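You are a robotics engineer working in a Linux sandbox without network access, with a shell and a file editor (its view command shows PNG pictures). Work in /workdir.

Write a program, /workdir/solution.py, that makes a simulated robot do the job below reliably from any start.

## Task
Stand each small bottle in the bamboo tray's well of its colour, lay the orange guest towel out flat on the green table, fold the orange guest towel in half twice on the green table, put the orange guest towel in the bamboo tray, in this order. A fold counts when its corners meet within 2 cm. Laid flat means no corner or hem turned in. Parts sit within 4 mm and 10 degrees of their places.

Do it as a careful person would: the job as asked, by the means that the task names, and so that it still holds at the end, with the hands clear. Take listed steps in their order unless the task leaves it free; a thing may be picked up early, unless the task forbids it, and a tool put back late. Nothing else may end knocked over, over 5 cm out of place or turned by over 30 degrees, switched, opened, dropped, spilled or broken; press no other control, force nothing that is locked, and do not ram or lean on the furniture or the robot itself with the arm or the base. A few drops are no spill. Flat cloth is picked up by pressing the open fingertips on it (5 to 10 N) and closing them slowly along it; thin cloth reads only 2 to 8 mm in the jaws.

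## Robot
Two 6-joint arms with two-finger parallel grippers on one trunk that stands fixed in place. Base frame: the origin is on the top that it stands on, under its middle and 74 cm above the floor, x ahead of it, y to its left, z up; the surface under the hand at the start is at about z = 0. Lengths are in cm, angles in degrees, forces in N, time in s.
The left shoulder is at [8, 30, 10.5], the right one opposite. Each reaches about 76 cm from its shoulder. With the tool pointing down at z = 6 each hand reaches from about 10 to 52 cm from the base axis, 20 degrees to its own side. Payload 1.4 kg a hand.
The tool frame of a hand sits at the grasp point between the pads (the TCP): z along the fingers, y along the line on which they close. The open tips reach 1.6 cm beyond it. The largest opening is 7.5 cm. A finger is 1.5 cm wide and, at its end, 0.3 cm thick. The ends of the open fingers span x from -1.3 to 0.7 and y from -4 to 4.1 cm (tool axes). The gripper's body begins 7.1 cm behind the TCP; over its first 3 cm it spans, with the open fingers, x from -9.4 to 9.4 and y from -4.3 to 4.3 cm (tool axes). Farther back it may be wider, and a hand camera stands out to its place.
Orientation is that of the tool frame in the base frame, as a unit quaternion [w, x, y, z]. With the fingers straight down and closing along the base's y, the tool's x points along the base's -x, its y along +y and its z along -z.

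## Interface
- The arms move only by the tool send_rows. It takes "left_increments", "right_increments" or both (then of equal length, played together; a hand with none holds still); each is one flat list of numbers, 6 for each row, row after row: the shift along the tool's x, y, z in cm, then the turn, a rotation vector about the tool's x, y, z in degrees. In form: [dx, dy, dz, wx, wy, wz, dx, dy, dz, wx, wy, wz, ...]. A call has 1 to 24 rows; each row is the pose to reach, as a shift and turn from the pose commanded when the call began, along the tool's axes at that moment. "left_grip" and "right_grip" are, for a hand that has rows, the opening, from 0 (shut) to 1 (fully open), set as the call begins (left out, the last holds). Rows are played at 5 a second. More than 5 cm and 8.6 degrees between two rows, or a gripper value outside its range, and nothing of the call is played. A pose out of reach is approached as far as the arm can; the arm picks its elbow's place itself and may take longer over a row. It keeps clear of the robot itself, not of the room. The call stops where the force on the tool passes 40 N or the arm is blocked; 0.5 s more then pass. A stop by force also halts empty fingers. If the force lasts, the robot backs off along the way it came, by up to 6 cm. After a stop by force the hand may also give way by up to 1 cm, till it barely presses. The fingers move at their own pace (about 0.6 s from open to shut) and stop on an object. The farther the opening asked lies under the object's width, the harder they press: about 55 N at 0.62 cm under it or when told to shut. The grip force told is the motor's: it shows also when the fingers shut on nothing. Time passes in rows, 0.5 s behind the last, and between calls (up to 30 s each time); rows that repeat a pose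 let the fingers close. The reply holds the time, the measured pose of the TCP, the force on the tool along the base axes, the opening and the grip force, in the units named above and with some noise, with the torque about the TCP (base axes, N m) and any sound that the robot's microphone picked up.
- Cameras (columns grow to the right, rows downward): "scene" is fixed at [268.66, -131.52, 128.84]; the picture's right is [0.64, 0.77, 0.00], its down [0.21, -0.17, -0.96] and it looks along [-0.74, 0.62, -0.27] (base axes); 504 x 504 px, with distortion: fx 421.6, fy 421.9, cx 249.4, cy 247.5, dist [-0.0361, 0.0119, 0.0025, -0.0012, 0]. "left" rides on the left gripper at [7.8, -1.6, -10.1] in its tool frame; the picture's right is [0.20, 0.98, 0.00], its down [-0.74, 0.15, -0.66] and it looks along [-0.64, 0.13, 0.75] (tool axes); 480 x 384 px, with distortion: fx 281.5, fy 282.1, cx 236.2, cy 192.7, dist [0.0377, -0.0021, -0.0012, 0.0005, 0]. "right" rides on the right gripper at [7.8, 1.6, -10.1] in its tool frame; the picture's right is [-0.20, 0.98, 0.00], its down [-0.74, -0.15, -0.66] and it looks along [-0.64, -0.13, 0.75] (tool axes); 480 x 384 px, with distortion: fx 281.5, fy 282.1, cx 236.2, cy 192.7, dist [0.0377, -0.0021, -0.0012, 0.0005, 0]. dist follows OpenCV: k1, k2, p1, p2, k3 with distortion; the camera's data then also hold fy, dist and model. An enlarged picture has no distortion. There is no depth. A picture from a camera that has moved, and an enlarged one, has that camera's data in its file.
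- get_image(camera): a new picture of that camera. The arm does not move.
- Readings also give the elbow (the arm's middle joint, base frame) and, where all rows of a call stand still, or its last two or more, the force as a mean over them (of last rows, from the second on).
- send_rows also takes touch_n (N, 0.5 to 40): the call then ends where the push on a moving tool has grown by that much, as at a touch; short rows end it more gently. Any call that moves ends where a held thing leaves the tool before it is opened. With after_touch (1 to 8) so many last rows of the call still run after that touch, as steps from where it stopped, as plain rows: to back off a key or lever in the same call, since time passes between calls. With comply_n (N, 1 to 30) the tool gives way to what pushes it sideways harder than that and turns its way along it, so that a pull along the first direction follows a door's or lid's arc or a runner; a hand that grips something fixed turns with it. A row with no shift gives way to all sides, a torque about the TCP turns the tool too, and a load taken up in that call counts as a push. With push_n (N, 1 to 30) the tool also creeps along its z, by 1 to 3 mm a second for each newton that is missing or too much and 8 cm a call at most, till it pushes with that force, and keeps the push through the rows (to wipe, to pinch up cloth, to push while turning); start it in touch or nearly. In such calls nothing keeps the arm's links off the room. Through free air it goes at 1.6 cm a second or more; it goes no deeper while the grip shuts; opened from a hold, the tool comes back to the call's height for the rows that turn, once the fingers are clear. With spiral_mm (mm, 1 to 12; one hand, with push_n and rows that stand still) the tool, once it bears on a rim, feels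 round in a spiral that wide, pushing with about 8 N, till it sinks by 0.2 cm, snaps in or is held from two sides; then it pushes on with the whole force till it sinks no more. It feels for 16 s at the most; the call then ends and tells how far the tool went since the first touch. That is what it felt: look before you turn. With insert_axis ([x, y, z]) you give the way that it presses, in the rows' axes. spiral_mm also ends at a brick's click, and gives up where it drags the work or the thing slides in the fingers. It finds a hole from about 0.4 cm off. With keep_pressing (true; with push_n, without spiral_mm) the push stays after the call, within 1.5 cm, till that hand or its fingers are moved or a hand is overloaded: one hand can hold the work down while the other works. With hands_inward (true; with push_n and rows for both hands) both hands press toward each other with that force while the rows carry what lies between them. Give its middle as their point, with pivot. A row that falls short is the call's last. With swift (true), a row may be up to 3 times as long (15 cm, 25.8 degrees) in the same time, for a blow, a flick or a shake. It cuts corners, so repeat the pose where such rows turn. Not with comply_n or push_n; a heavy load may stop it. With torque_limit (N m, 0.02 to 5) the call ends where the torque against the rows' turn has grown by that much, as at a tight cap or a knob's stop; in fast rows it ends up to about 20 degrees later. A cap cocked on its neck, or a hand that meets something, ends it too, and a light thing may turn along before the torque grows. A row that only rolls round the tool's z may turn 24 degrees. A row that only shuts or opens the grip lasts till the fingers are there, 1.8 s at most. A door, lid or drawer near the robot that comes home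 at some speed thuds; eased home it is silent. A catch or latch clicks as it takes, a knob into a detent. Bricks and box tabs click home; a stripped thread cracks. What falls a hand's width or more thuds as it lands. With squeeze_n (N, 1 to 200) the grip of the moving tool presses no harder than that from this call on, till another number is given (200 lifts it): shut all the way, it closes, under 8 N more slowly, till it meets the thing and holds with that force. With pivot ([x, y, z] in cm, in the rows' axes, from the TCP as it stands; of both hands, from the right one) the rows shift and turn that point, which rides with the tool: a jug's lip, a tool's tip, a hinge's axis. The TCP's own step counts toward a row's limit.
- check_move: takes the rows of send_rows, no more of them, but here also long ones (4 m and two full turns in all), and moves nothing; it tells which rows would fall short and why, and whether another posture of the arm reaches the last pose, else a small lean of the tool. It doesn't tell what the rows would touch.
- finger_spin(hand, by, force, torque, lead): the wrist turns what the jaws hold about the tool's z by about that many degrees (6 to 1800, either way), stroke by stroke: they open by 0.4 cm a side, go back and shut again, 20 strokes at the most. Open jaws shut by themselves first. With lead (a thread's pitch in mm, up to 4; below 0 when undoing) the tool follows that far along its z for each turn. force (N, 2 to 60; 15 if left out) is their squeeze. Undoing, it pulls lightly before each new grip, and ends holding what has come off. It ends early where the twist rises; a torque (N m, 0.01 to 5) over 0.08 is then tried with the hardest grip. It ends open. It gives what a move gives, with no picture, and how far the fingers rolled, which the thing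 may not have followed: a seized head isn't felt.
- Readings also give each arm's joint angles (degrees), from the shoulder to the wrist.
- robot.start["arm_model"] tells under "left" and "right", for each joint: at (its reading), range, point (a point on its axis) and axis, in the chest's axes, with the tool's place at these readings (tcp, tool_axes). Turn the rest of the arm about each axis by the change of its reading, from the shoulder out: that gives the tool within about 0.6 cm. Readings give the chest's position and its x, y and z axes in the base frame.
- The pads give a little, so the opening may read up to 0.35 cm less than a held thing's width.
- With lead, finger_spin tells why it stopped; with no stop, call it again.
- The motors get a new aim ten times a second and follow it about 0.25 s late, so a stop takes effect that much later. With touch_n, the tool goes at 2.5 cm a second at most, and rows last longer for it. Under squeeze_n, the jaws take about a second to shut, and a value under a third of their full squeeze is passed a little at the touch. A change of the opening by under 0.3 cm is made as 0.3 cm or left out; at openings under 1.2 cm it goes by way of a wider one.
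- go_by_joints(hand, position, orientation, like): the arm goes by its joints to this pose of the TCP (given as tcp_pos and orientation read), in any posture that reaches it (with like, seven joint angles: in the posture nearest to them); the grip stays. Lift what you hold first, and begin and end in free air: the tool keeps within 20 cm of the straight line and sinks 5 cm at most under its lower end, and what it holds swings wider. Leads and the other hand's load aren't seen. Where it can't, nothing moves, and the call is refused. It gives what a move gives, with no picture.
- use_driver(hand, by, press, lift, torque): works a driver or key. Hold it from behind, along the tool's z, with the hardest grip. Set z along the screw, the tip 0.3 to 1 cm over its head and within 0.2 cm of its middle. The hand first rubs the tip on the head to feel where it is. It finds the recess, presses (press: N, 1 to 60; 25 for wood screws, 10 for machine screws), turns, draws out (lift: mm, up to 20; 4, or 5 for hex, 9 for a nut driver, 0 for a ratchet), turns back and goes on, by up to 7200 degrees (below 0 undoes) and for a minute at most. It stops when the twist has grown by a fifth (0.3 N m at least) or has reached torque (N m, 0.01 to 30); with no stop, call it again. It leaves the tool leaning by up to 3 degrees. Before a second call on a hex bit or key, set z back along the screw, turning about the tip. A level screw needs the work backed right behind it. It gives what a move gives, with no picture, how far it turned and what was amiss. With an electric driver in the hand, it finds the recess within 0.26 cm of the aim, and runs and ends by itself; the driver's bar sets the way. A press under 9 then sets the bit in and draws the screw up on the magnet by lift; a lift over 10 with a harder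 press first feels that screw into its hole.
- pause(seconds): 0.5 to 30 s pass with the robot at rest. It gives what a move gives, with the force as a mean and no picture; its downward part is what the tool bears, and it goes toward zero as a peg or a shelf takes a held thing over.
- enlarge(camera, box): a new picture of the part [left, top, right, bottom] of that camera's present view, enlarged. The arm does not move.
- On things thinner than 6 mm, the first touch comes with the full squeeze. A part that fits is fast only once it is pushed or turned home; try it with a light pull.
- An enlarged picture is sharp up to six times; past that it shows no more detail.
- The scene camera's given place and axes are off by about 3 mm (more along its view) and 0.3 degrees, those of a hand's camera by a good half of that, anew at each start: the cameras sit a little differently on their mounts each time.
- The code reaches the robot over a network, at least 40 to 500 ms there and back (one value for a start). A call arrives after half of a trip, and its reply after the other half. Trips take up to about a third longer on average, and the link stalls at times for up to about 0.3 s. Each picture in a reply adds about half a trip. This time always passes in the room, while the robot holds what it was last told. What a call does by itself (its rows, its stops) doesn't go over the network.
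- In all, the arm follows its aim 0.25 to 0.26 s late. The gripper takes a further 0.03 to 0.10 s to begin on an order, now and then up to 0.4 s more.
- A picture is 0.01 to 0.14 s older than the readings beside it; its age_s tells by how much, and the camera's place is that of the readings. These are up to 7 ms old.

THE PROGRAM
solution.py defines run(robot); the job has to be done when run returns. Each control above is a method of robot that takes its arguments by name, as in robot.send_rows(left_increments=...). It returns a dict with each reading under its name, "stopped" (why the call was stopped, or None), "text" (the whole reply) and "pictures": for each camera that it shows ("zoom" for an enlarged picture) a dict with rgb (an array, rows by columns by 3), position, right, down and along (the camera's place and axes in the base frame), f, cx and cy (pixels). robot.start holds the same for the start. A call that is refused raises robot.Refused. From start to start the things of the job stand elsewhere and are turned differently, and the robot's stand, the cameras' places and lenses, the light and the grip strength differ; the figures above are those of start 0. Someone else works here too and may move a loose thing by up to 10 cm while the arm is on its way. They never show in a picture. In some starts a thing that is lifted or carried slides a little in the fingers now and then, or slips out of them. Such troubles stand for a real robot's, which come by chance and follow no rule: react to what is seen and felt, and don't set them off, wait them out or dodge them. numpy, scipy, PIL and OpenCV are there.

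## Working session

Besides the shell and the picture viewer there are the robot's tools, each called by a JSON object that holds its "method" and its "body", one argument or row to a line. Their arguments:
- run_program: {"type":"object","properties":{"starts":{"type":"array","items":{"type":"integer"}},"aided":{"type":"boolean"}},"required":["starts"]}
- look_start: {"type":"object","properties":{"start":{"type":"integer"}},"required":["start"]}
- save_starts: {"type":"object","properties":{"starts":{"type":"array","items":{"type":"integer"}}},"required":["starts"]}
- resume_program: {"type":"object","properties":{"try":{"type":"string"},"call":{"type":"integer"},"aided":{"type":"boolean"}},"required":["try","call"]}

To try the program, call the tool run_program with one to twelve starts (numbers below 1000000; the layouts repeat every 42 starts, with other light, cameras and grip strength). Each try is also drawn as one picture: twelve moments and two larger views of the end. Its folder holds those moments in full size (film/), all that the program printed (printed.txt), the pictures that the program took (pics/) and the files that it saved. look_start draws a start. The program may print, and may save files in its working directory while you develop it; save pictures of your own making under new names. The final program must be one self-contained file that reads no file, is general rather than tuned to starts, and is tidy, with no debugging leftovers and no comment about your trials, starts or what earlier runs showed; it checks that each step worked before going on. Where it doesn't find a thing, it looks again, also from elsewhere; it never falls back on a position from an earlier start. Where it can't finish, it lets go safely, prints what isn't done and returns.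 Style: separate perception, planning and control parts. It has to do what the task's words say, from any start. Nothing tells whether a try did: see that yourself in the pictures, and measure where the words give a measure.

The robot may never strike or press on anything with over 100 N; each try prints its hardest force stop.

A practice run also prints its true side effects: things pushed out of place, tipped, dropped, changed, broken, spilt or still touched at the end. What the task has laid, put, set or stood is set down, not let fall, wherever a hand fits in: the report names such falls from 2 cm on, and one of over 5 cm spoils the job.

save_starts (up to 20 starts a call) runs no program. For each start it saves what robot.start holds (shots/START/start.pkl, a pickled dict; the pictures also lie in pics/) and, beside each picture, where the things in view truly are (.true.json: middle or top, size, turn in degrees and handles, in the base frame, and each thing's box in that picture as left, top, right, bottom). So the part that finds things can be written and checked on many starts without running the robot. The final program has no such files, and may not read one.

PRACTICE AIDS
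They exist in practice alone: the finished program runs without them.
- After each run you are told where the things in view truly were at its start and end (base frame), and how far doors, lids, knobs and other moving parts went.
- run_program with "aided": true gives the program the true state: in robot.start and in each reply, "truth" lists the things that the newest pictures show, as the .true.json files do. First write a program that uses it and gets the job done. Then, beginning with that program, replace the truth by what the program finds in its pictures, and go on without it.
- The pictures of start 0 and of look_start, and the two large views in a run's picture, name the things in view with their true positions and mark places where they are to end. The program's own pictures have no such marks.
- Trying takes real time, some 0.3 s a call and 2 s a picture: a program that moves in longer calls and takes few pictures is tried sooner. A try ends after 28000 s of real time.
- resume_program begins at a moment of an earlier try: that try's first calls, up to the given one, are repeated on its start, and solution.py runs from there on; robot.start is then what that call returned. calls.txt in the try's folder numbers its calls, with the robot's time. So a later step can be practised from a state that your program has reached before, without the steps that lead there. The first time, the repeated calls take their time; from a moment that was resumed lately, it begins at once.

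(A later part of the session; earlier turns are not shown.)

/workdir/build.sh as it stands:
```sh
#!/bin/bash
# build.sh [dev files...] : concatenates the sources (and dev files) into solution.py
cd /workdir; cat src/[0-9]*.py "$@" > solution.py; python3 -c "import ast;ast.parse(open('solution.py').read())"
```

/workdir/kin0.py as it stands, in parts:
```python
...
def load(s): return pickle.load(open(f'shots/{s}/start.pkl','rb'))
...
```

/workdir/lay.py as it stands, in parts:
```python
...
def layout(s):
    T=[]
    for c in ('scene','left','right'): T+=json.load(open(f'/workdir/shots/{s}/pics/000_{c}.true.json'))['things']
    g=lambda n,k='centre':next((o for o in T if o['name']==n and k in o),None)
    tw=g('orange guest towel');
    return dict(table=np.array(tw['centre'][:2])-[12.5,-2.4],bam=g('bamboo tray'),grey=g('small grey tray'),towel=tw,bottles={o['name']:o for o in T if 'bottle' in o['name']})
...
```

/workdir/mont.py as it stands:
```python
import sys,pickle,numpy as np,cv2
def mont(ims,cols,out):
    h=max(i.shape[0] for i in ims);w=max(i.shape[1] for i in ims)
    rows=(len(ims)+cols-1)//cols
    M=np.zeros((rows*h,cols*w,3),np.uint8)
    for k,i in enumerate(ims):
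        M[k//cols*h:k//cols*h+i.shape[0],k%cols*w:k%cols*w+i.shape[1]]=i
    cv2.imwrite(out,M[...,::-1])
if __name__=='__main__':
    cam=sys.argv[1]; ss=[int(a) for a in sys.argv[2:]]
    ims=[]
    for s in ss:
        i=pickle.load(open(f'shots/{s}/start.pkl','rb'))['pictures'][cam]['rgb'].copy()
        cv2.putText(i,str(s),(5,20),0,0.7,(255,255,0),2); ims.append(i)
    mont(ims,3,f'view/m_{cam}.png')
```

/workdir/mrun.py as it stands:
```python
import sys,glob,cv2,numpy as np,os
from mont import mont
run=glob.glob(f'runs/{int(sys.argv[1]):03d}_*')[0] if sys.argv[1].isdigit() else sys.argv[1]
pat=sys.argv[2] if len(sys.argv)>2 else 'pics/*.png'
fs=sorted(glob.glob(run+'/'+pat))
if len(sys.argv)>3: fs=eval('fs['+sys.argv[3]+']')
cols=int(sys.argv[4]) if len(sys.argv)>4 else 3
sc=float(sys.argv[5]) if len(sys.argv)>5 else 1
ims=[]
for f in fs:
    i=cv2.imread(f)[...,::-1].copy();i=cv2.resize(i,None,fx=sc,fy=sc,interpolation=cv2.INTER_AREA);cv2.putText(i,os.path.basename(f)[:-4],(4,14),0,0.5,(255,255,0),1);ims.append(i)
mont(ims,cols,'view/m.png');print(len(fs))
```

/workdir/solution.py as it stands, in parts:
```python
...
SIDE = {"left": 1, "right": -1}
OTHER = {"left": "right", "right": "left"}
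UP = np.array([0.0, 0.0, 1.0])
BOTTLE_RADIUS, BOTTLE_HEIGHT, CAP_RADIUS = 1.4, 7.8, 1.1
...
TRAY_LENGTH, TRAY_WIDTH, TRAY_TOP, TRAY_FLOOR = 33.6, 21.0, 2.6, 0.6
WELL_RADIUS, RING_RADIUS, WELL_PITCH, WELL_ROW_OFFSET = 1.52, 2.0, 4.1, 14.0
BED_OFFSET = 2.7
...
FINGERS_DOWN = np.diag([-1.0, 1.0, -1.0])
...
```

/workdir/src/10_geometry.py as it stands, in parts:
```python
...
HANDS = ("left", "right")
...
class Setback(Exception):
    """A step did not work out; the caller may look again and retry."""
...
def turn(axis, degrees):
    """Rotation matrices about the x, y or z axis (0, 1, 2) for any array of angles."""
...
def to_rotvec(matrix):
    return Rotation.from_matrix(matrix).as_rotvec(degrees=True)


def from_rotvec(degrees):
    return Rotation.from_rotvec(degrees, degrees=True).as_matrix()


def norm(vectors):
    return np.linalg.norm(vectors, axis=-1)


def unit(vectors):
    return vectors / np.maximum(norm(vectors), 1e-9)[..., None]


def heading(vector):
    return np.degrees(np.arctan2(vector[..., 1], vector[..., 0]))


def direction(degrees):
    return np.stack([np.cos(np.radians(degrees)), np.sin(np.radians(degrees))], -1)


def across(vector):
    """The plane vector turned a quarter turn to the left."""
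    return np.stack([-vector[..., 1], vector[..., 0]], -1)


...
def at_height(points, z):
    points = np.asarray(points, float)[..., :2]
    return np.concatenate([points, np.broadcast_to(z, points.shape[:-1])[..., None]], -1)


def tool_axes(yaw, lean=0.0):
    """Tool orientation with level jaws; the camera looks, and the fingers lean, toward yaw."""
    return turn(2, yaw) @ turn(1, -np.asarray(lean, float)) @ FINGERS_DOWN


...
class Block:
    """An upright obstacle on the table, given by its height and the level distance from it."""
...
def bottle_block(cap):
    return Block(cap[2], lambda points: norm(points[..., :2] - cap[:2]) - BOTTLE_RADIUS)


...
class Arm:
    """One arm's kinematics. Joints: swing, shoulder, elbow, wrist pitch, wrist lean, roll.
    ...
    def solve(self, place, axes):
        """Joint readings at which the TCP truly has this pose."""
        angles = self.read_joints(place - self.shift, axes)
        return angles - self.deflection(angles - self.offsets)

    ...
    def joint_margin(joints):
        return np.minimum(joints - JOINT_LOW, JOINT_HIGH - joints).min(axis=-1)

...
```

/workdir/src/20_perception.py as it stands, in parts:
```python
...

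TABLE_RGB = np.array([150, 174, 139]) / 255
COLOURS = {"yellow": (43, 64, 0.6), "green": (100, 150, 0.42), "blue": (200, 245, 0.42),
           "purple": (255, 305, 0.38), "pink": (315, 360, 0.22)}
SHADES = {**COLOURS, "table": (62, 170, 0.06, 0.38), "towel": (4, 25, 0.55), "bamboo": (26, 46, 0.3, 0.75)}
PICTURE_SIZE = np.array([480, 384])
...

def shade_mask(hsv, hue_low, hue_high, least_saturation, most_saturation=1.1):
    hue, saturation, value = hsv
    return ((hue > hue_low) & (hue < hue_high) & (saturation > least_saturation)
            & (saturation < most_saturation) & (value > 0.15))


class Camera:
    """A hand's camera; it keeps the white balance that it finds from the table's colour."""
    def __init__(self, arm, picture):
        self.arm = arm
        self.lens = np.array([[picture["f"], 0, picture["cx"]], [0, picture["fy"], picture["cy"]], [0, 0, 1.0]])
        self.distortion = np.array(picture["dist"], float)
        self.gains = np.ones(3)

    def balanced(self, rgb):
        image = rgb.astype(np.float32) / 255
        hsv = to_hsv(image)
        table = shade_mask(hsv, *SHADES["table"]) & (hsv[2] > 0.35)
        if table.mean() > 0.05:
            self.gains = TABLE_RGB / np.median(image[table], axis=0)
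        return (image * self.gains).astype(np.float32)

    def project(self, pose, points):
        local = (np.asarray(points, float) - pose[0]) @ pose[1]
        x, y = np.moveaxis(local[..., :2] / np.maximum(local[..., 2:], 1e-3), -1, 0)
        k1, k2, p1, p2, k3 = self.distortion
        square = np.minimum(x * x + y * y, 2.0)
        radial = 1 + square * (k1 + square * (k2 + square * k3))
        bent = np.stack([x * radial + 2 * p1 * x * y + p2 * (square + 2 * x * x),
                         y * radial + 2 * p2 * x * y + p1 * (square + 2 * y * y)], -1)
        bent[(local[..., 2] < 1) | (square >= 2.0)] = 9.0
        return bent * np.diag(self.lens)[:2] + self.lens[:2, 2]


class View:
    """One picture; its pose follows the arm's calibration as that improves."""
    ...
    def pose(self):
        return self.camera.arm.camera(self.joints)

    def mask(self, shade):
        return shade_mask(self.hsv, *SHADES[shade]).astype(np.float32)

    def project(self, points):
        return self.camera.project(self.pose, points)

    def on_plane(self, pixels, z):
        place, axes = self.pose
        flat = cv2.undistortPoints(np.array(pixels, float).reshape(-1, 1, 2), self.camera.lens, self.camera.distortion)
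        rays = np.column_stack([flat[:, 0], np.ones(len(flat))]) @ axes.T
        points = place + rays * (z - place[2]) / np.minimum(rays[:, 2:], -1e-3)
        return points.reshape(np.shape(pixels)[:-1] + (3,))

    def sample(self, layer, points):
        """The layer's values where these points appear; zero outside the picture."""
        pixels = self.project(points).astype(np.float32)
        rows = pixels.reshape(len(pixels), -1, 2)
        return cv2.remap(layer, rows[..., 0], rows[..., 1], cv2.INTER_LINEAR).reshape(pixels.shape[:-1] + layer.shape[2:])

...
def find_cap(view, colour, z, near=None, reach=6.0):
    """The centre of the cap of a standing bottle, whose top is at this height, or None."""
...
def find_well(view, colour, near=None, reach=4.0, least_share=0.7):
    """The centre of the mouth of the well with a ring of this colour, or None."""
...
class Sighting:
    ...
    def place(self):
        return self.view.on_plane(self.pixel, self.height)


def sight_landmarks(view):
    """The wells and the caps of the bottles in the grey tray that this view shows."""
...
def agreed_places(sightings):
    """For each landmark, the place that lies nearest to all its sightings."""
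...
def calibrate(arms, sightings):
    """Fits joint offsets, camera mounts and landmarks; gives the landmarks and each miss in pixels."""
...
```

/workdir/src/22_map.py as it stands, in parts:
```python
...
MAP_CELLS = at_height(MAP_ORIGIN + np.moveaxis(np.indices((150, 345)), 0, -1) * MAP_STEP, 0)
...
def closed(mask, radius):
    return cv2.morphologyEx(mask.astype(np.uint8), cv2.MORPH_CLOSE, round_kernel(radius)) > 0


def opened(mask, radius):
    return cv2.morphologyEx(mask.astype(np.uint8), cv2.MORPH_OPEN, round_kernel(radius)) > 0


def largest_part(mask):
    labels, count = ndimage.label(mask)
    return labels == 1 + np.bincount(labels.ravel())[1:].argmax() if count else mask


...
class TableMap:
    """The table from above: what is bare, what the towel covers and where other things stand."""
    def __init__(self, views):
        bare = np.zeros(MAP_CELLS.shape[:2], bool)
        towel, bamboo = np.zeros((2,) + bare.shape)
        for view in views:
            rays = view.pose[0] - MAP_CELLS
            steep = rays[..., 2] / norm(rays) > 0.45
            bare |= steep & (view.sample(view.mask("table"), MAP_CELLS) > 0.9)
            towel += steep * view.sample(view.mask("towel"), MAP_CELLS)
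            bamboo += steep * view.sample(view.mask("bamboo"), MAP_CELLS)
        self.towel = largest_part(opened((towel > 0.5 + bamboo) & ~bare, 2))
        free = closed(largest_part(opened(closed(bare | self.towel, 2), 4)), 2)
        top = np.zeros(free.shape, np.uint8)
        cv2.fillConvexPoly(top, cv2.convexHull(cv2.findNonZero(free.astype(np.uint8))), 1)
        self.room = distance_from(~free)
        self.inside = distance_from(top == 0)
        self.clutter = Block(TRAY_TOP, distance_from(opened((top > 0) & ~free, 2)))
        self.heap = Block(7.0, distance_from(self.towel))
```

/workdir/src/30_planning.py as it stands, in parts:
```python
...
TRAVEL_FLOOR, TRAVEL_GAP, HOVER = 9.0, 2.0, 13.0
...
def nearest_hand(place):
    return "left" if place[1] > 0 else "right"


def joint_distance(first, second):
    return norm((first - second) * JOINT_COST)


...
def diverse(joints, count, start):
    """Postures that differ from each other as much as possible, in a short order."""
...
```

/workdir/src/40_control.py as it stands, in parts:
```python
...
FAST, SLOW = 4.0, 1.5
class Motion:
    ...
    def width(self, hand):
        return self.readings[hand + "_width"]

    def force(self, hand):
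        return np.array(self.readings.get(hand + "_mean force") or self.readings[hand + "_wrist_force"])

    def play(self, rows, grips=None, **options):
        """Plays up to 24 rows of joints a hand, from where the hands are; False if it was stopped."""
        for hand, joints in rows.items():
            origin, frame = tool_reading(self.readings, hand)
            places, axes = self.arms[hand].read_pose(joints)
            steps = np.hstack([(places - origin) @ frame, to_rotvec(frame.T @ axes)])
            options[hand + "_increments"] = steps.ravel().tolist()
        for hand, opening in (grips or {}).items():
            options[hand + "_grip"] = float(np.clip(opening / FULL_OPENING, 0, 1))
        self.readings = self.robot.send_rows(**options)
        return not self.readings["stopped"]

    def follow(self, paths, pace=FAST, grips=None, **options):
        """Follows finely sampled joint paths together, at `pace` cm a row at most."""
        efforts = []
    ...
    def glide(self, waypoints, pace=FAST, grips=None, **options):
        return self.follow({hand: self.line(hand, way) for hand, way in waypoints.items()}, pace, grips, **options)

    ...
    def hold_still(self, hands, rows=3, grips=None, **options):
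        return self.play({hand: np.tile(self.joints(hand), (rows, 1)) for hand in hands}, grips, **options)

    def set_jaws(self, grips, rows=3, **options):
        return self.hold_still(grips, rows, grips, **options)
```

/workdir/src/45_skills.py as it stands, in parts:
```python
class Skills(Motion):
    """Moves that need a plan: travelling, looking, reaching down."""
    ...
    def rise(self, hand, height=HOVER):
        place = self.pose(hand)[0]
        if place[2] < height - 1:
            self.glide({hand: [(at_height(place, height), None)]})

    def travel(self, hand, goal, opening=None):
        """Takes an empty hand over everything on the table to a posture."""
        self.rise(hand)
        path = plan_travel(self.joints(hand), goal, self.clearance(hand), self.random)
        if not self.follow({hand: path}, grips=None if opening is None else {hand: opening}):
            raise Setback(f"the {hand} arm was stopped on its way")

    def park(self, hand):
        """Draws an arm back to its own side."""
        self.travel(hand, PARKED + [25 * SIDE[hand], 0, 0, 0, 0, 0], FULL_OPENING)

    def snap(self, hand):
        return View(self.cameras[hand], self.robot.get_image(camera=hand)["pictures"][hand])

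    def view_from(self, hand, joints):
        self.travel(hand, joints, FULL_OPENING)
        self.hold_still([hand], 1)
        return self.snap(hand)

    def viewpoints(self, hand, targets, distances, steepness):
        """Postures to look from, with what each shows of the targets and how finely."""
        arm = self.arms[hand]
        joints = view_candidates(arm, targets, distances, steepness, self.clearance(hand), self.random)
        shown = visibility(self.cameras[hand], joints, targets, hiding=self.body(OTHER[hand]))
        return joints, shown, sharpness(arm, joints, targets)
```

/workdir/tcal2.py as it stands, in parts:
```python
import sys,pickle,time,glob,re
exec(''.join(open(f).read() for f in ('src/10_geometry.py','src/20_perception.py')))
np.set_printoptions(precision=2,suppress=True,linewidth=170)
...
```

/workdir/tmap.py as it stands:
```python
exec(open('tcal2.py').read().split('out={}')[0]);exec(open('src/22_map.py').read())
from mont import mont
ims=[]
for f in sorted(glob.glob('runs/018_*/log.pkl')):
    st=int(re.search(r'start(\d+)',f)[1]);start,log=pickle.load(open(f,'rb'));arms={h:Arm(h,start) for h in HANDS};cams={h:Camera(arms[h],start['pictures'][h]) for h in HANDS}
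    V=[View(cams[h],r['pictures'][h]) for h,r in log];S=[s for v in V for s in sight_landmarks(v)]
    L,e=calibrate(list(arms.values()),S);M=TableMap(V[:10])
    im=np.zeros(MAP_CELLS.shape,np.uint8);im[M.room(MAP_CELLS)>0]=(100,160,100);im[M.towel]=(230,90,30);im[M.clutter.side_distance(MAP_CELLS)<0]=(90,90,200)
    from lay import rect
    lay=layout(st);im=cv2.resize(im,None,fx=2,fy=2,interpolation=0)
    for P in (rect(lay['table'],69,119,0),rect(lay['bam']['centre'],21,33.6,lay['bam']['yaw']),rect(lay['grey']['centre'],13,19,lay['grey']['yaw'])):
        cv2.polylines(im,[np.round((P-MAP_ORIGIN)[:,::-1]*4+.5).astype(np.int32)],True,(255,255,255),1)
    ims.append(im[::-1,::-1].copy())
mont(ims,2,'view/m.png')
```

View /workdir/view/m.png

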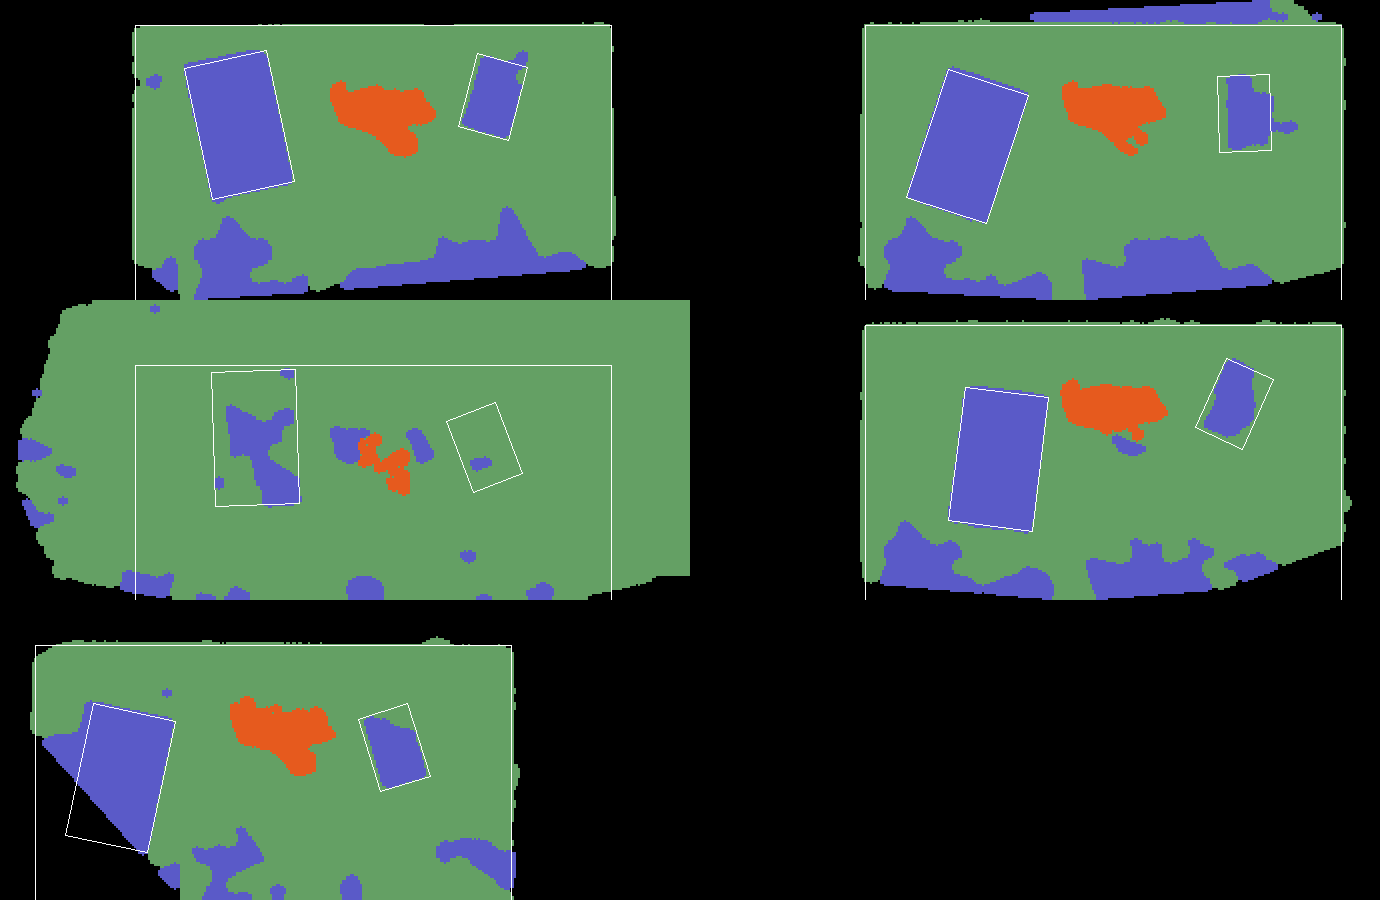

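```bash
cd /workdir; python3 mrun.py runs/018_start28 'pics/*t.png' '2:10' 4 .6; cat > tcol.py <<'EOF'
exec(open('tcal2.py').read().split('out={}')[0])
for st in range(0,44):
    start=pickle.load(open(f'shots/{st}/start.pkl','rb'));lay=layout(st);row=[]
    for h in HANDS:
        a=Arm(h,start);c=Camera(a,start['pictures'][h]);v=View(c,start['pictures'][h]);im=start['pictures'][h]['rgb'].astype(np.float32)+1
        im=cv2.GaussianBlur(im,(0,0),1.5);u=np.moveaxis(np.indices((384,480))[::-1],0,-1)[::4,::4];P=v.on_plane(u,0);I=im[::4,::4]
        g=np.log(I[...,1]/np.sqrt(I[...,0]*I[...,2]));b=np.log(I[...,0]/I[...,2])
        ins=(np.abs(P[...,:2]-lay['table'])<[31,55]).all(-1)&(g>.09)&(g<.4)&(np.abs(b)<.45)&(I[...,1]>70)
        fing=np.zeros_like(ins);fing[80:90,35:85]=1
        off=(np.abs(P[...,:2]-lay['table'])>[40,65]).any(-1)&(I[...,1]>90)
        row.append(f"T n{ins.sum():5d} g{np.percentile(g[ins],[3,50,97]) if ins.any() else ''} b{np.percentile(b[ins],[3,50,97]) if ins.any() else ''} V{np.median(I[ins][:,1]):.0f} F g{np.median(g[fing]):.2f} b{np.median(b[fing]):.2f} off g{np.median(g[off]):.2f}")
    if st%3==1:print(st,*row,sep=' | ')
EOF
python3 tcol.py 2>&1 | grep -v Warn
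```

```text
8
1 | T n 2593 g[0.17 0.2  0.22] b[0.15 0.17 0.24] V155 F g0.02 b0.36 off g-0.01 | T n 4936 g[0.18 0.2  0.22] b[0.09 0.12 0.14] V168 F g0.11 b0.28 off g-0.00
4 | T n 2245 g[0.17 0.2  0.23] b[0.05 0.07 0.21] V195 F g0.14 b0.41 off g0.01 | T n 4422 g[0.15 0.18 0.22] b[0.03 0.05 0.1 ] V179 F g0.10 b0.17 off g0.00
7 | T n 2849 g[0.13 0.16 0.18] b[0.24 0.26 0.3 ] V166 F g0.05 b0.55 off g-0.04 | T n 4998 g[0.14 0.17 0.19] b[0.03 0.04 0.06] V196 F g0.09 b0.12 off g-0.01
10 | T n 2673 g[0.15 0.17 0.19] b[-0.05 -0.04  0.12] V153 F g0.04 b0.07 off g-0.02 | T n 3688 g[0.14 0.17 0.21] b[-0.14 -0.12 -0.07] V179 F g0.07 b-0.15 off g-0.02
13 | T n 2404 g[0.17 0.19 0.21] b[-0.02 -0.01  0.1 ] V173 F g0.10 b0.07 off g-0.00 | T n 5044 g[0.16 0.19 0.21] b[-0.07 -0.06 -0.04] V166 F g0.06 b-0.14 off g0.00
16 | T n 2486 g[0.18 0.21 0.25] b[0.06 0.1  0.17] V153 F g0.07 b0.27 off g-0.00 | T n 3171 g[0.18 0.22 0.24] b[0.07 0.1  0.11] V156 F g0.12 b0.14 off g0.01
19 | T n 3181 g[0.17 0.19 0.22] b[0.02 0.04 0.12] V175 F g0.10 b0.28 off g0.00 | T n 5067 g[0.17 0.2  0.22] b[0.05 0.07 0.09] V189 F g0.15 b0.15 off g0.01
22 | T n 2912 g[0.22 0.25 0.26] b[0.14 0.16 0.22] V120 F g0.12 b0.40 off g0.02 | T n 3737 g[0.2  0.22 0.25] b[0.11 0.13 0.17] V157 F g0.09 b0.19 off g0.01
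25 | T n 2506 g[0.17 0.18 0.22] b[0.08 0.1  0.21] V162 F g0.06 b0.37 off g-0.01 | T n 3659 g[0.15 0.18 0.22] b[0.09 0.12 0.19] V169 F g0.12 b0.23 off g-0.01
28 | T n 2063 g[0.09 0.1  0.15] b[0.02 0.03 0.23] V181 F g0.02 b0.19 off g-0.03 | T n 3773 g[0.1  0.11 0.15] b[0.07 0.08 0.11] V209 F g0.04 b0.18 off g-0.01
31 | T n 2452 g[0.17 0.19 0.21] b[0.03 0.05 0.15] V231 F g0.12 b0.19 off g0.04 | T n 4977 g[0.14 0.18 0.22] b[0.09 0.11 0.13] V192 F g0.09 b0.19 off g0.02
34 | T n 2474 g[0.14 0.16 0.21] b[0.08 0.09 0.2 ] V175 F g0.09 b0.40 off g-0.02 | T n 2843 g[0.12 0.18 0.22] b[0.07 0.08 0.1 ] V158 F g0.14 b0.16 off g-0.01
37 | T n 4545 g[0.11 0.14 0.18] b[0.12 0.13 0.17] V177 F g0.03 b0.20 off g-0.02 | T n 3340 g[0.1  0.13 0.16] b[0.04 0.06 0.08] V195 F g0.03 b0.06 off g-0.02
40 | T n 2646 g[0.15 0.17 0.22] b[0.13 0.14 0.2 ] V205 F g0.13 b0.44 off g0.02 | T n 3809 g[0.14 0.17 0.23] b[0.17 0.21 0.26] V176 F g0.15 b0.45 off g0.02
43 | T n 2730 g[0.21 0.22 0.25] b[0.18 0.21 0.28] V157 F g0.15 b0.63 off g0.01 | T n 5011 g[0.18 0.21 0.23] b[0.16 0.19 0.21] V197 F g0.06 b0.24 off g0.02
```

View /workdir/view/m.png

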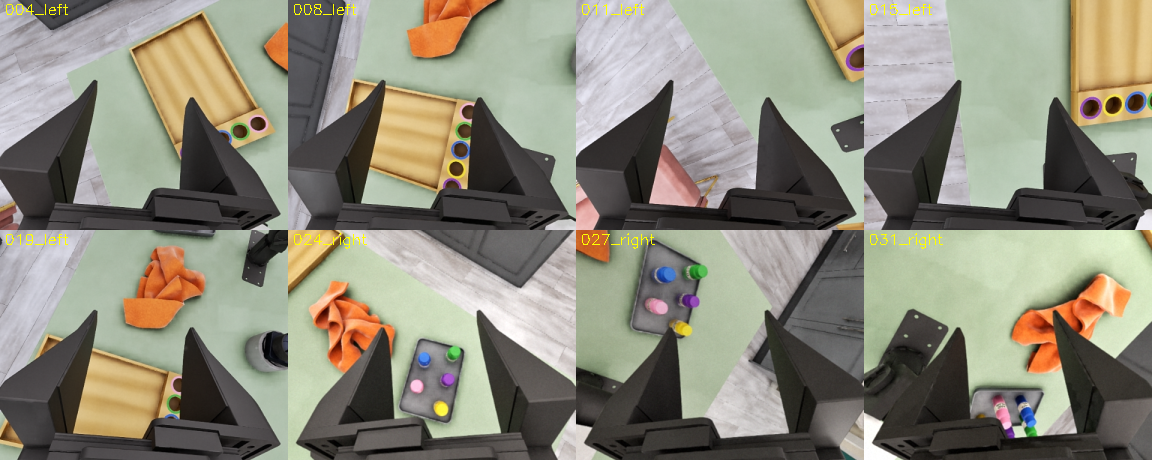

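```bash
cd /workdir; python3 - <<'EOF'
s=open('src/20_perception.py').read()
a=s.index('    def balanced(self, rgb):');b=s.index('    def project(self, pose, points):')
s=s[:a]+'''    def balanced(self, rgb):
        """The picture with its brightness, warmth and strength of colour set by the table's."""
        logs = np.log((rgb.astype(np.float32) + 3) / 258) @ LOG_CHANNELS
        light, green, warm = np.moveaxis(cv2.blur(logs, (5, 5)), -1, 0)
        table = (light > -1.2) & (green > 0.075) & (green < 0.33) & (np.abs(warm - TABLE_SHADE[2]) < 0.27)
        if table.mean() > 0.04:
            self.table = np.median(logs[table], axis=0)
        strength = np.clip(TABLE_SHADE[1] / self.table[1], 0.75, 1.8)
        logs = (logs - self.table) * [1, strength, strength] + TABLE_SHADE
        return np.exp(logs @ np.linalg.inv(LOG_CHANNELS)).astype(np.float32)

'''+s[b:]
s=s.replace("self.gains = np.ones(3)","self.table = TABLE_SHADE")
s=s.replace("TABLE_RGB = np.array([150, 174, 139]) / 255\n","LOG_CHANNELS = np.array([[1 / 3, -0.5, 1.0], [1 / 3, 1.0, 0.0], [1 / 3, -0.5, -1.0]], np.float32)\nTABLE_SHADE = np.array([-0.5, 0.185, 0.075])\n")
s=s.replace('"table": (62, 170, 0.06, 0.38)','"table": (66, 150, 0.12, 0.4, 0.3)')
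s=s.replace("most_saturation=1.1):","most_saturation=1.1, least_value=0.15):").replace("(value > 0.15))","(value > least_value))")
open('src/20_perception.py','w').write(s)
EOF
cat > tcol2.py <<'EOF'
exec(open('tcal2.py').read().split('out={}')[0])
for f in sorted(glob.glob('runs/018_*/log.pkl'))+sorted(glob.glob('runs/013_*/log.pkl')):
    st=int(re.search(r'start(\d+)',f)[1]);log=pickle.load(open(f,'rb'))
    if '013' in f: start=pickle.load(open(f'shots/{st}/start.pkl','rb'));log=[(h,r) for h,_,r in log]
    else: start,log=log
    arms={h:Arm(h,start) for h in HANDS};cams={h:Camera(arms[h],start['pictures'][h]) for h in HANDS}
    V=[View(cams[h],r['pictures'][h]) for h,r in log];S=[s for v in V for s in sight_landmarks(v)]
    L,e=calibrate(list(arms.values()),S);print(st,len(S),np.median(e).round(2),(e>3).sum())
    sp=at_height(direction(np.arange(0,360,15)),0)
    def stat(X): 
        X=np.concatenate(X);return '%3.0f-%3.0f/%.2f-%.2f'%(*np.percentile(X[:,0],[8,92]),*np.percentile(X[:,1],[8,92]))
    hs=lambda v:np.ascontiguousarray(v.hsv.transpose(1,2,0))
    for k,r in(('well',1.78),('cap',.7)):
        print('  ',k,*[c[:2]+' '+stat([s.view.sample(hs(s.view),s.place()+sp*r) for s in S if s.name==(k,c)]) for c in COLOURS])
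    X=np.concatenate([hs(v)[::3,::3].reshape(-1,3) for v in V]);w=(X[:,0]<47)&(X[:,1]>.3)&(X[:,2]>.3);print('   warm hist',(np.histogram(X[w,0],np.arange(0,48,3))[0]*100/w.sum()).round().astype(int),'S towel',np.percentile(X[w&(X[:,0]<22),1],[3,50]),'S bam',np.percentile(X[w&(X[:,0]>28),1],[50,97]))
EOF
python3 tcol2.py; python3 tmap.py
```

```text
1 118 0.68 5
   well ye  49- 51/0.70-0.83 gr 102-117/0.59-0.65 bl 224-228/0.63-0.78 pu 274-290/0.50-0.67 pi 330-341/0.34-0.40
   cap ye  51- 56/0.78-0.85 gr 119-121/0.59-0.66 bl 221-222/0.74-0.81 pu 272-275/0.62-0.69 pi 324-333/0.30-0.39
   warm hist [ 0  1  1  1  2  8 10  1  0  1  8 25 29 10  1] S towel [0.36 0.81] S bam [0.57 0.79]
20 107 0.55 3
   well ye  51- 53/0.68-0.81 gr  97-116/0.56-0.66 bl 222-230/0.40-0.72 pu 276-305/0.35-0.61 pi 293-347/0.23-0.34
   cap ye  52- 54/0.66-0.85 gr 119-121/0.58-0.67 bl 219-221/0.72-0.80 pu 273-275/0.57-0.68 pi 329-335/0.29-0.38
   warm hist [ 0  0  0  1  1  4  9  5  1  1  1  8 18 29 21] S towel [0.34 0.8 ] S bam [0.52 0.71]
28 119 0.83 5
   well ye  48- 51/0.86-0.93 gr 101-120/0.70-0.80 bl 225-229/0.57-0.91 pu 271-288/0.62-0.86 pi 325-344/0.29-0.45
   cap ye  50- 62/0.86-0.92 gr 120-121/0.71-0.78 bl 221-225/0.84-0.90 pu 270-275/0.75-0.84 pi 317-334/0.29-0.44
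   warm hist [ 1  2  1  2  4  6  5  5  4  5  7 17 32  6  2] S towel [0.38 0.9 ] S bam [0.65 0.88]
32 104 0.87 8
   well ye  50- 59/0.67-0.79 gr 101-118/0.56-0.65 bl 220-229/0.47-0.77 pu 275-296/0.42-0.61 pi 321-346/0.21-0.34
   cap ye  51- 52/0.75-0.80 gr 119-121/0.58-0.65 bl 219-220/0.71-0.77 pu 273-275/0.58-0.65 pi 323-337/0.26-0.37
   warm hist [ 0  0  1  1  2  6 13  3  1  1  2 14 29 17  6] S towel [0.35 0.8 ] S bam [0.54 0.71]
39 99 0.86 8
   well ye  51- 54/0.63-0.73 gr 100-119/0.52-0.60 bl 218-222/0.48-0.70 pu 275-288/0.41-0.59 pi 335-344/0.27-0.31
   cap ye  51- 54/0.66-0.81 gr 119-121/0.56-0.62 bl 217-221/0.69-0.75 pu 274-275/0.54-0.61 pi 334-336/0.28-0.37
   warm hist [ 0  0  1  6  4  3  9  4  3  2  1  3 14 28 21] S towel [0.31 0.65] S bam [0.5  0.69]
14 123 0.57 0
   well ye  48- 50/0.73-0.81 gr 102-115/0.60-0.65 bl 222-227/0.54-0.74 pu 276-301/0.46-0.64 pi 337-346/0.32-0.35
   cap ye  51- 59/0.76-0.84 gr 120-121/0.58-0.68 bl 218-220/0.68-0.80 pu 273-277/0.57-0.68 pi 333-338/0.27-0.38
   warm hist [ 0  0  0  0  1  3  8  6  1  2  5  9 29 32  2] S towel [0.39 0.81] S bam [0.55 0.77]
2 138 0.51 4
   well ye  51- 57/0.73-0.83 gr 104-116/0.60-0.67 bl 222-225/0.57-0.76 pu 276-294/0.48-0.66 pi 301-347/0.24-0.34
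   cap ye  48- 60/0.79-0.92 gr 119-121/0.59-0.74 bl 220-223/0.76-0.85 pu 273-276/0.62-0.76 pi 319-334/0.27-0.43
   warm hist [ 0  0  1  1  2  6  6  2  1  4  4  5 13 39 15] S towel [0.41 0.86] S bam [0.55 0.85]
31 132 0.79 0
   well ye  54- 59/0.63-0.79 gr 101-117/0.58-0.63 bl 220-225/0.46-0.72 pu 275-295/0.40-0.61 pi 325-343/0.22-0.30
   cap ye  51- 60/0.77-0.87 gr 119-122/0.62-0.71 bl 219-221/0.72-0.84 pu 273-276/0.62-0.72 pi 324-335/0.24-0.37
   warm hist [ 0  0  0  2  2  1  3  2  2  2  2  5 13 31 31] S towel [0.31 0.66] S bam [0.52 0.75]
7 144 0.42 1
   well ye  50- 61/0.74-0.83 gr 102-116/0.65-0.72 bl 226-230/0.61-0.80 pu 275-298/0.53-0.71 pi 322-336/0.29-0.41
   cap ye  48- 56/0.78-0.88 gr 120-121/0.58-0.65 bl 220-222/0.74-0.80 pu 272-275/0.62-0.68 pi 326-335/0.28-0.40
   warm hist [ 1  2  0  1  2  5  3  0  2  6 12 32 18 10  5] S towel [0.35 0.82] S bam [0.6  0.81]
```

View /workdir/view/m.png

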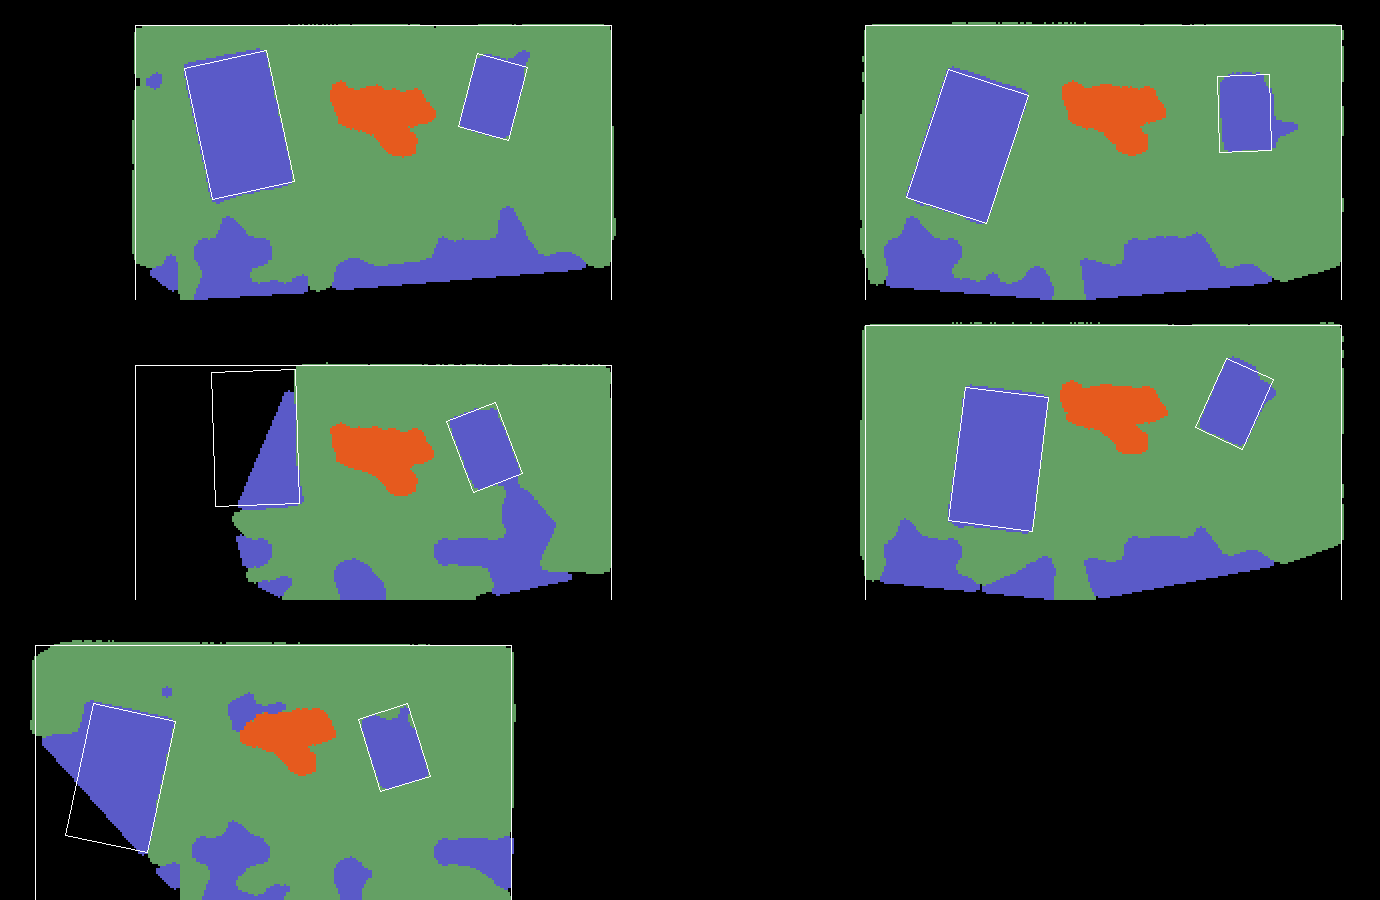

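```bash
cd /workdir; python3 - <<'EOF'
s=open('src/20_perception.py').read()
s=s.replace('"yellow": (43, 64, 0.6), "green": (100, 150, 0.42), "blue": (200, 245, 0.42),','"yellow": (46, 68, 0.58), "green": (92, 150, 0.46), "blue": (200, 245, 0.38),')
s=s.replace('"purple": (255, 305, 0.38), "pink": (315, 360, 0.22)','"purple": (255, 305, 0.36), "pink": (310, 360, 0.18)')
s=s.replace('"towel": (4, 25, 0.55), "bamboo": (26, 46, 0.3, 0.75)','"towel": (4, 31, 0.45), "bamboo": (31, 50, 0.3)')
open('src/20_perception.py','w').write(s)
s=open('src/22_map.py').read()
s=s.replace('''        free = closed(largest_part(opened(closed(bare | self.towel, 2), 4)), 2)
''','''        free = closed(opened(closed(bare | self.towel, 2), 4), 2)
''')
s+='''

class Tray:
    """The bamboo tray, placed by its row of wells; `along` points from the wells to the bed."""

    def __init__(self, wells, views):
        self.wells = dict(wells)
        places = np.array(list(wells.values()))[:, :2]
        middle = places.mean(axis=0)
        sides = np.outer([1, -1], across(np.linalg.svd(places - middle)[2][0]))
        probes = at_height(middle + sides[:, None] * np.arange(5, 25)[:, None], TRAY_FLOOR)
        self.along = sides[sum(view.sample(view.mask("bamboo"), probes).sum(axis=1) for view in views).argmax()]
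        self.centre = middle + WELL_ROW_OFFSET * self.along
        self.bed = self.centre + BED_OFFSET * self.along
        self.block = Block(TRAY_TOP, self.side_distance)

    def local(self, points):
        return (points[..., :2] - self.centre) @ np.column_stack([self.along, across(self.along)])

    def side_distance(self, points):
        beyond = np.abs(self.local(points)) - [TRAY_LENGTH / 2, TRAY_WIDTH / 2]
        return norm(np.maximum(beyond, 0)) + np.minimum(beyond.max(axis=-1), 0)
'''
open('src/22_map.py','w').write(s)
EOF
cat > src/32_plan_bottles.py <<'EOF'


BOTTLE_OPENING = 4.6


@dataclass
class Hold:
    """How a bottle sits in the jaws: the middle of its foot and its axis, in the tool frame."""
    foot: np.ndarray
    axis: np.ndarray

    def spheres(self):
        return [[*(self.foot + self.axis * height), BOTTLE_RADIUS] for height in (1.4, 3.4, 5.4)]

    def upright(self, foot, yaws):
        """The tool poses, one for each yaw, in which the bottle stands on this point."""
        twist = np.cross(FINGERS_DOWN @ self.axis, UP)
        righting = from_rotvec(unit(twist) * np.degrees(np.arctan2(norm(twist), -self.axis[2])))
        axes = turn(2, yaws) @ righting @ FINGERS_DOWN
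        return foot - axes @ self.foot, axes


def best_posture(arm, places, axes, clearance, costs, wanted_gap=1.5):
    """Of several tool poses, the joints of the one that is cheapest, in reach and clear of things."""
    joints = arm.solve(places, axes)
    hover = arm.reach(at_height(places, HOVER), axes)
    margins = np.minimum(arm.joint_margin(joints), arm.joint_margin(arm.solve(places + UP, axes)))
    gaps = np.minimum(clearance(joints), clearance(hover))
    costs = costs + np.abs(joints[:, 5]) / 20 + 30 * np.maximum(wanted_gap - gaps, 0) + np.maximum(10 - margins, 0) / 2
    costs[(margins < 2) | (gaps < 0.1) | (arm.joint_margin(hover) < 1.5)] = np.inf
    if costs.min() == np.inf:
        raise Setback(f"the {arm.hand} hand can't get there")
    return joints[costs.argmin()]


def plan_cap_grip(arm, cap, clearance):
    yaws, leans = np.mgrid[-180:180:10, 0:45:5].reshape(2, -1)
    return best_posture(arm, np.tile(cap, (len(yaws), 1)), tool_axes(yaws, leans), clearance, leans / 2)


def plan_standing(arm, hold, foot, clearance):
    yaws = np.arange(-180, 180, 5)
    return best_posture(arm, *hold.upright(foot, yaws), clearance, np.zeros(len(yaws)))


def plan_handover_spot(arms, table, blocks, well):
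    """A bare place that both hands reach with upright fingers."""
    spots = MAP_CELLS[::2, ::2].reshape(-1, 3)
    room = np.min([table.room(spots)] + [block.side_distance(spots) for block in blocks], axis=0)
    reaches = np.array([norm((spots - arm.base)[:, :2]) for arm in arms])
    costs = (4 * np.maximum(7 - room, 0) + np.maximum(reaches - 36, 0).sum(axis=0) + 3 * np.maximum(17 - reaches, 0).sum(axis=0)
             + 3 * np.maximum(19 - norm(spots), 0) + norm(spots - well) / 20)
    return spots[costs.argmin()]


def plan_carry(arm, start, goal, hold, blocks, clearance):
    """A joint path that swings a bottle round the arm's base, as low as things on the way allow."""
    ends = [arm.pose(joints) for joints in (start, goal)]
    feet = np.array([place + axes @ hold.foot for place, axes in ends])
    bearings, reaches = heading(feet - arm.base), norm((feet - arm.base)[:, :2])
    share = np.linspace(0, 1, 81)
    bearing = np.interp(share, [0, 1], bearings)
    first, last = (turn(2, -angle) @ axes for angle, (_, axes) in zip(bearings, ends))
    axes = turn(2, bearing) @ (FINGERS_DOWN if False else first) @ from_rotvec(share[:, None] * to_rotvec(first.T @ last))
    if abs(goal[5] - start[5]) > 120:
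        half = turn(2, (goal[5] - start[5]) * share)
        axes = turn(2, bearing) @ half @ first @ from_rotvec(share[:, None] * to_rotvec((half[-1] @ first).T @ last))
    options = []
    for bulge, skew in itertools.product(np.arange(-16, 17, 2), (0.5, 1, 2)):
        reach = np.interp(share, [0, 1], reaches) + bulge * np.sin(np.pi * share ** skew)
        way = arm.base[:2] + reach[:, None] * direction(bearing)
        needed = np.max([np.where(block.side_distance(way) < BOTTLE_RADIUS + 1.0, block.height, 0) for block in blocks], axis=0)
        steps = np.concatenate([[0], np.cumsum(norm(np.diff(way, axis=0)))])
        heights = (needed + 1.6 - 1.5 * np.maximum(np.abs(steps[:, None] - steps) - 1, 0)).max(axis=1)
        options.append((heights.mean() + heights.max() / 2 + steps[-1] / 20, at_height(way, heights)))
    for _, way in sorted(options, key=lambda option: option[0]):
        way = np.vstack([np.linspace(feet[0], way[0], 8), way])
        frames = np.concatenate([np.repeat(axes[:1], 8, axis=0), axes])
        path = arm.reach(way - frames @ hold.foot, frames)
        if arm.joint_margin(path).min() > 1 and clearance(path).min() > min(1.0, clearance(path[[0, -1]]).min() - 0.3):
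            return path
    raise Setback("no clear way for the bottle")
EOF
python3 - <<'EOF'
s=open('/workdir/src/32_plan_bottles.py').read()
a=s.index("    axes = turn(2, bearing) @ (FINGERS_DOWN if");b=s.index("    options = []")
s=s[:a]+'''    rolls = turn(2, (goal[5] - start[5]) * share)
    axes = turn(2, bearing) @ rolls @ first @ from_rotvec(share[:, None] * to_rotvec((rolls[-1] @ first).T @ last))
'''+s[b:]
open('/workdir/src/32_plan_bottles.py','w').write(s)
s=open('/workdir/src/40_control.py').read()
s=s.replace('''        self.readings = self.robot.send_rows(**options)
''','''        try:
            self.readings = self.robot.send_rows(**options)
        except self.robot.Refused as refusal:
            raise Setback(f"a move was refused: {refusal}") from None
''')
s+='''
    def settle(self, hand, place, axes, within=0.07):
        """Creeps up on a pose until the readings agree with it."""
        for _ in range(4):
            if norm(self.pose(hand)[0] - place) < within:
                break
            self.glide({hand: [(place, axes)]}, SLOW)
'''
open('/workdir/src/40_control.py','w').write(s)
EOF
cat > src/50_survey.py <<'EOF'

# ======================================================================================
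# The job
# ======================================================================================


class Scene:
    """What the robot knows of the table, and the looking that keeps it up to date."""

    def __init__(self, skills):
        self.skills = skills
        self.table = self.tray = None
        self.caps = {}

    def blocks(self, without=None):
        bottles = [bottle_block(cap) for colour, cap in self.caps.items() if colour != without]
        return [self.table.clutter, self.tray.block] + bottles

    def cover(self, hand, cells, most, distances=(35, 60)):
        """Views by one hand that together show as many of these points as they can."""
        joints, shown, fineness = self.skills.viewpoints(hand, cells, distances, 45)
        shown &= fineness > 0.3
        views = []
        while len(views) < most and shown.sum(axis=1).max(initial=0) > len(cells) / 80:
            best = (shown.sum(axis=1) / len(cells) - joint_distance(joints, self.skills.joints(hand)) / 6000).argmax()
            views.append(self.skills.view_from(hand, joints[best]))
            shown = shown & ~shown[best]
        return views

    def scan(self):
        """Views of the whole workspace, each arm covering its own side."""
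        views = []
        for hand in HANDS:
            cells = at_height(np.mgrid[6:66:4, -8:72:4].reshape(2, -1).T * [1, SIDE[hand]], 0)
            views += self.cover(hand, cells[norm(cells - self.skills.arms[hand].base) > 14], 5)
            self.skills.park(hand)
        return views

    def study(self, hand, places, count, distances, steepness):
        """Views of some points from very different postures."""
        joints, shown, _ = self.skills.viewpoints(hand, places, distances, steepness)
        if not shown.any():
            return []
        share = shown.mean(axis=1)
        postures = diverse(joints[share >= 0.8 * share.max()], count, self.skills.joints(hand))
        return [self.skills.view_from(hand, posture) for posture in postures]

    def survey(self):
        """Finds the wells and the bottles, calibrates both arms on them and maps the table."""
        arms = list(self.skills.arms.values())
        scan = self.scan()
        sightings = [sighting for view in scan for sighting in sight_landmarks(view)]
        places = agreed_places(sightings)
        groups = [np.array([place for name, place in places.items() if name[0] == kind]) for kind in ("well", "cap")]
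        if not all(len(group) for group in groups):
            raise Setback("the wells or the bottles are not to be seen")
        for hand in HANDS:
            near, far = sorted(groups, key=lambda group: -SIDE[hand] * group[:, 1].mean())
            views = self.study(hand, near, 9, (18, 40), 45) + self.study(hand, far, 2, (28, 50), 35)
            sightings += [sighting for view in views for sighting in sight_landmarks(view)]
            self.skills.park(hand)
        places, misses = calibrate(arms, sightings)
        if np.mean(misses < 3) < 0.7 or len(places) < 2 * len(COLOURS):
            raise Setback("the views of the wells and the bottles do not agree")
        self.caps = {colour: places["cap", colour] for colour in COLOURS}
        self.tray = Tray({colour: places["well", colour] for colour in COLOURS}, scan)
        self.table = TableMap(scan)
EOF
cat > src/55_bottles.py <<'EOF'


class BottleWork:
    """Brings the bottles into their wells, handing them over on the table where need be."""

    def __init__(self, skills, scene):
        self.skills, self.scene = skills, scene

    def clearance(self, hand, colour, opening=BOTTLE_OPENING):
        return self.skills.clearance(hand, 0.0, blocks=self.scene.blocks(colour), opening=opening)

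    def pick(self, hand, colour):
        """Takes a standing bottle by its cap, after a last look from just above it."""
        skills, arm = self.skills, self.skills.arms[hand]
        for _ in range(4):
            expected = self.scene.caps[colour]
            axes = arm.pose(plan_cap_grip(arm, expected, self.clearance(hand, colour)))[1]
            skills.travel(hand, arm.reach(at_height(expected, HOVER), axes), BOTTLE_OPENING)
            cap = find_cap(skills.snap(hand), colour, expected[2], expected)
            if cap is None:
                raise Setback(f"the {colour} bottle is not where it was")
            self.scene.caps[colour] = cap
            if norm(cap - expected) < 1.5:
                break
        skills.glide({hand: [(cap + 2 * UP, axes), (cap, axes)]}, SLOW)
        skills.settle(hand, cap, axes, 0.15)
        skills.set_jaws({hand: 0}, 4)
        if not 1.6 < skills.width(hand) < 3.0:
            raise Setback(f"the jaws missed the {colour} bottle")
        place, axes = skills.pose(hand)
        return Hold(((cap - place) @ axes) * [1, 0, 1] - BOTTLE_HEIGHT * unit(axes[2] * [1, 0, 1]), unit(axes[2] * [1, 0, 1]))

    def carry(self, hand, colour, hold, foot):
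        """Carries the bottle to just above a point; gives the tool's axes for standing it there."""
        skills, arm = self.skills, self.skills.arms[hand]
        clearance = self.clearance(hand, colour, 3.4)
        goal = plan_standing(arm, hold, foot, clearance)
        blocks = self.scene.blocks(colour) + [self.scene.table.heap]
        path = plan_carry(arm, skills.joints(hand), goal, hold, blocks, clearance)
        if not skills.follow({hand: path}, 3.0) or skills.width(hand) < 1.6:
            raise Setback(f"the {colour} bottle did not stay in the jaws")
        return arm.pose(goal)[1]

    def let_go(self, hand, opening):
        self.skills.set_jaws({hand: opening})
        self.skills.rise(hand)

    def set_down(self, hand, colour, hold, foot):
        skills = self.skills
        axes = self.carry(hand, colour, hold, foot)
        skills.glide({hand: [(foot + 0.6 * UP - axes @ hold.foot, axes)]}, SLOW)
        skills.hold_still([hand], 5, push_n=2)
        place, axes = skills.pose(hand)
        self.scene.caps[colour] = at_height(place + axes @ hold.foot, foot[2] + BOTTLE_HEIGHT)
        self.let_go(hand, BOTTLE_OPENING)

    def insert(self, hand, colour, hold):
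        skills = self.skills
        well = self.scene.tray.wells[colour]
        axes = self.carry(hand, colour, hold, well)
        skills.glide({hand: [(well + 3 * UP - axes @ hold.foot, axes)]}, SLOW)
        view = skills.snap(hand)
        seen = find_well(view, colour, well, 2.0, 0.35)
        print("well", colour, well, seen)
        well = well if seen is None else seen
        skills.settle(hand, well + 0.5 * UP - axes @ hold.foot, axes)
        skills.snap(hand)
        print("settled", skills.pose(hand)[0] + skills.pose(hand)[1] @ hold.foot - well, skills.joints(hand))
        skills.hold_still([hand], 12, push_n=3)
        depth = (skills.pose(hand)[0] + skills.pose(hand)[1] @ hold.foot - well)
        print("pushed", depth, skills.force(hand))
        if depth[2] > -1.2:
            skills.hold_still([hand], 12, push_n=6, spiral_mm=4)
            depth = (skills.pose(hand)[0] + skills.pose(hand)[1] @ hold.foot - well)
            print("spiral", depth, skills.force(hand), skills.readings["stopped"])
        self.scene.caps[colour] = at_height(well, TRAY_FLOOR + BOTTLE_HEIGHT)
        self.let_go(hand, 3.4)

    def run(self):
        scene, skills = self.scene, self.skills
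        placer = nearest_hand(scene.tray.centre)
        giver = OTHER[placer]
        for colour in sorted(COLOURS, key=lambda colour: -SIDE[placer] * scene.tray.wells[colour][1]):
            spot = plan_handover_spot(skills.arms.values(), scene.table, scene.blocks(colour) + [scene.table.heap],
                                      scene.tray.wells[colour])
            self.set_down(giver, colour, self.pick(giver, colour), spot)
            skills.park(giver)
            self.insert(placer, colour, self.pick(placer, colour))
            skills.park(placer)
EOF
cat >> exp/common.py <<'EOF'
class Tap:
    def __init__(s,r): s.r=r;s.log=[];s.start=r.start;s.Refused=r.Refused;s.n=0;s.truth=None
    def __getattr__(s,n):
        f=getattr(s.r,n)
        def g(**k):
            r=f(**k);s.n+=1
            if r.get('truth'): s.truth=r['truth']
            if n=='get_image' and k['camera']!='scene': s.log.append((k['camera'],{'pictures':r['pictures'],'truth':r.get('truth'),'n':s.n}))
            if r.get('stopped'): print('STOPPED',s.n,r['stopped'][:150])
            return r
        return g
    def save(s): pickle.dump((dict(s.start),s.log),open('log.pkl','wb'))
EOF
cat > exp/e5.py <<'EOF'
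def run(robot):
    robot=Tap(robot);k=Skills(robot);sc=Scene(k)
    try:
        sc.survey();print('surveyed',robot.n,k.readings['clock'],[a.offsets for a in k.arms.values()])
        BottleWork(k,sc).run()
    finally: robot.save()
EOF
./build.sh exp/common.py exp/e5.py
```

```text
(no output)
```

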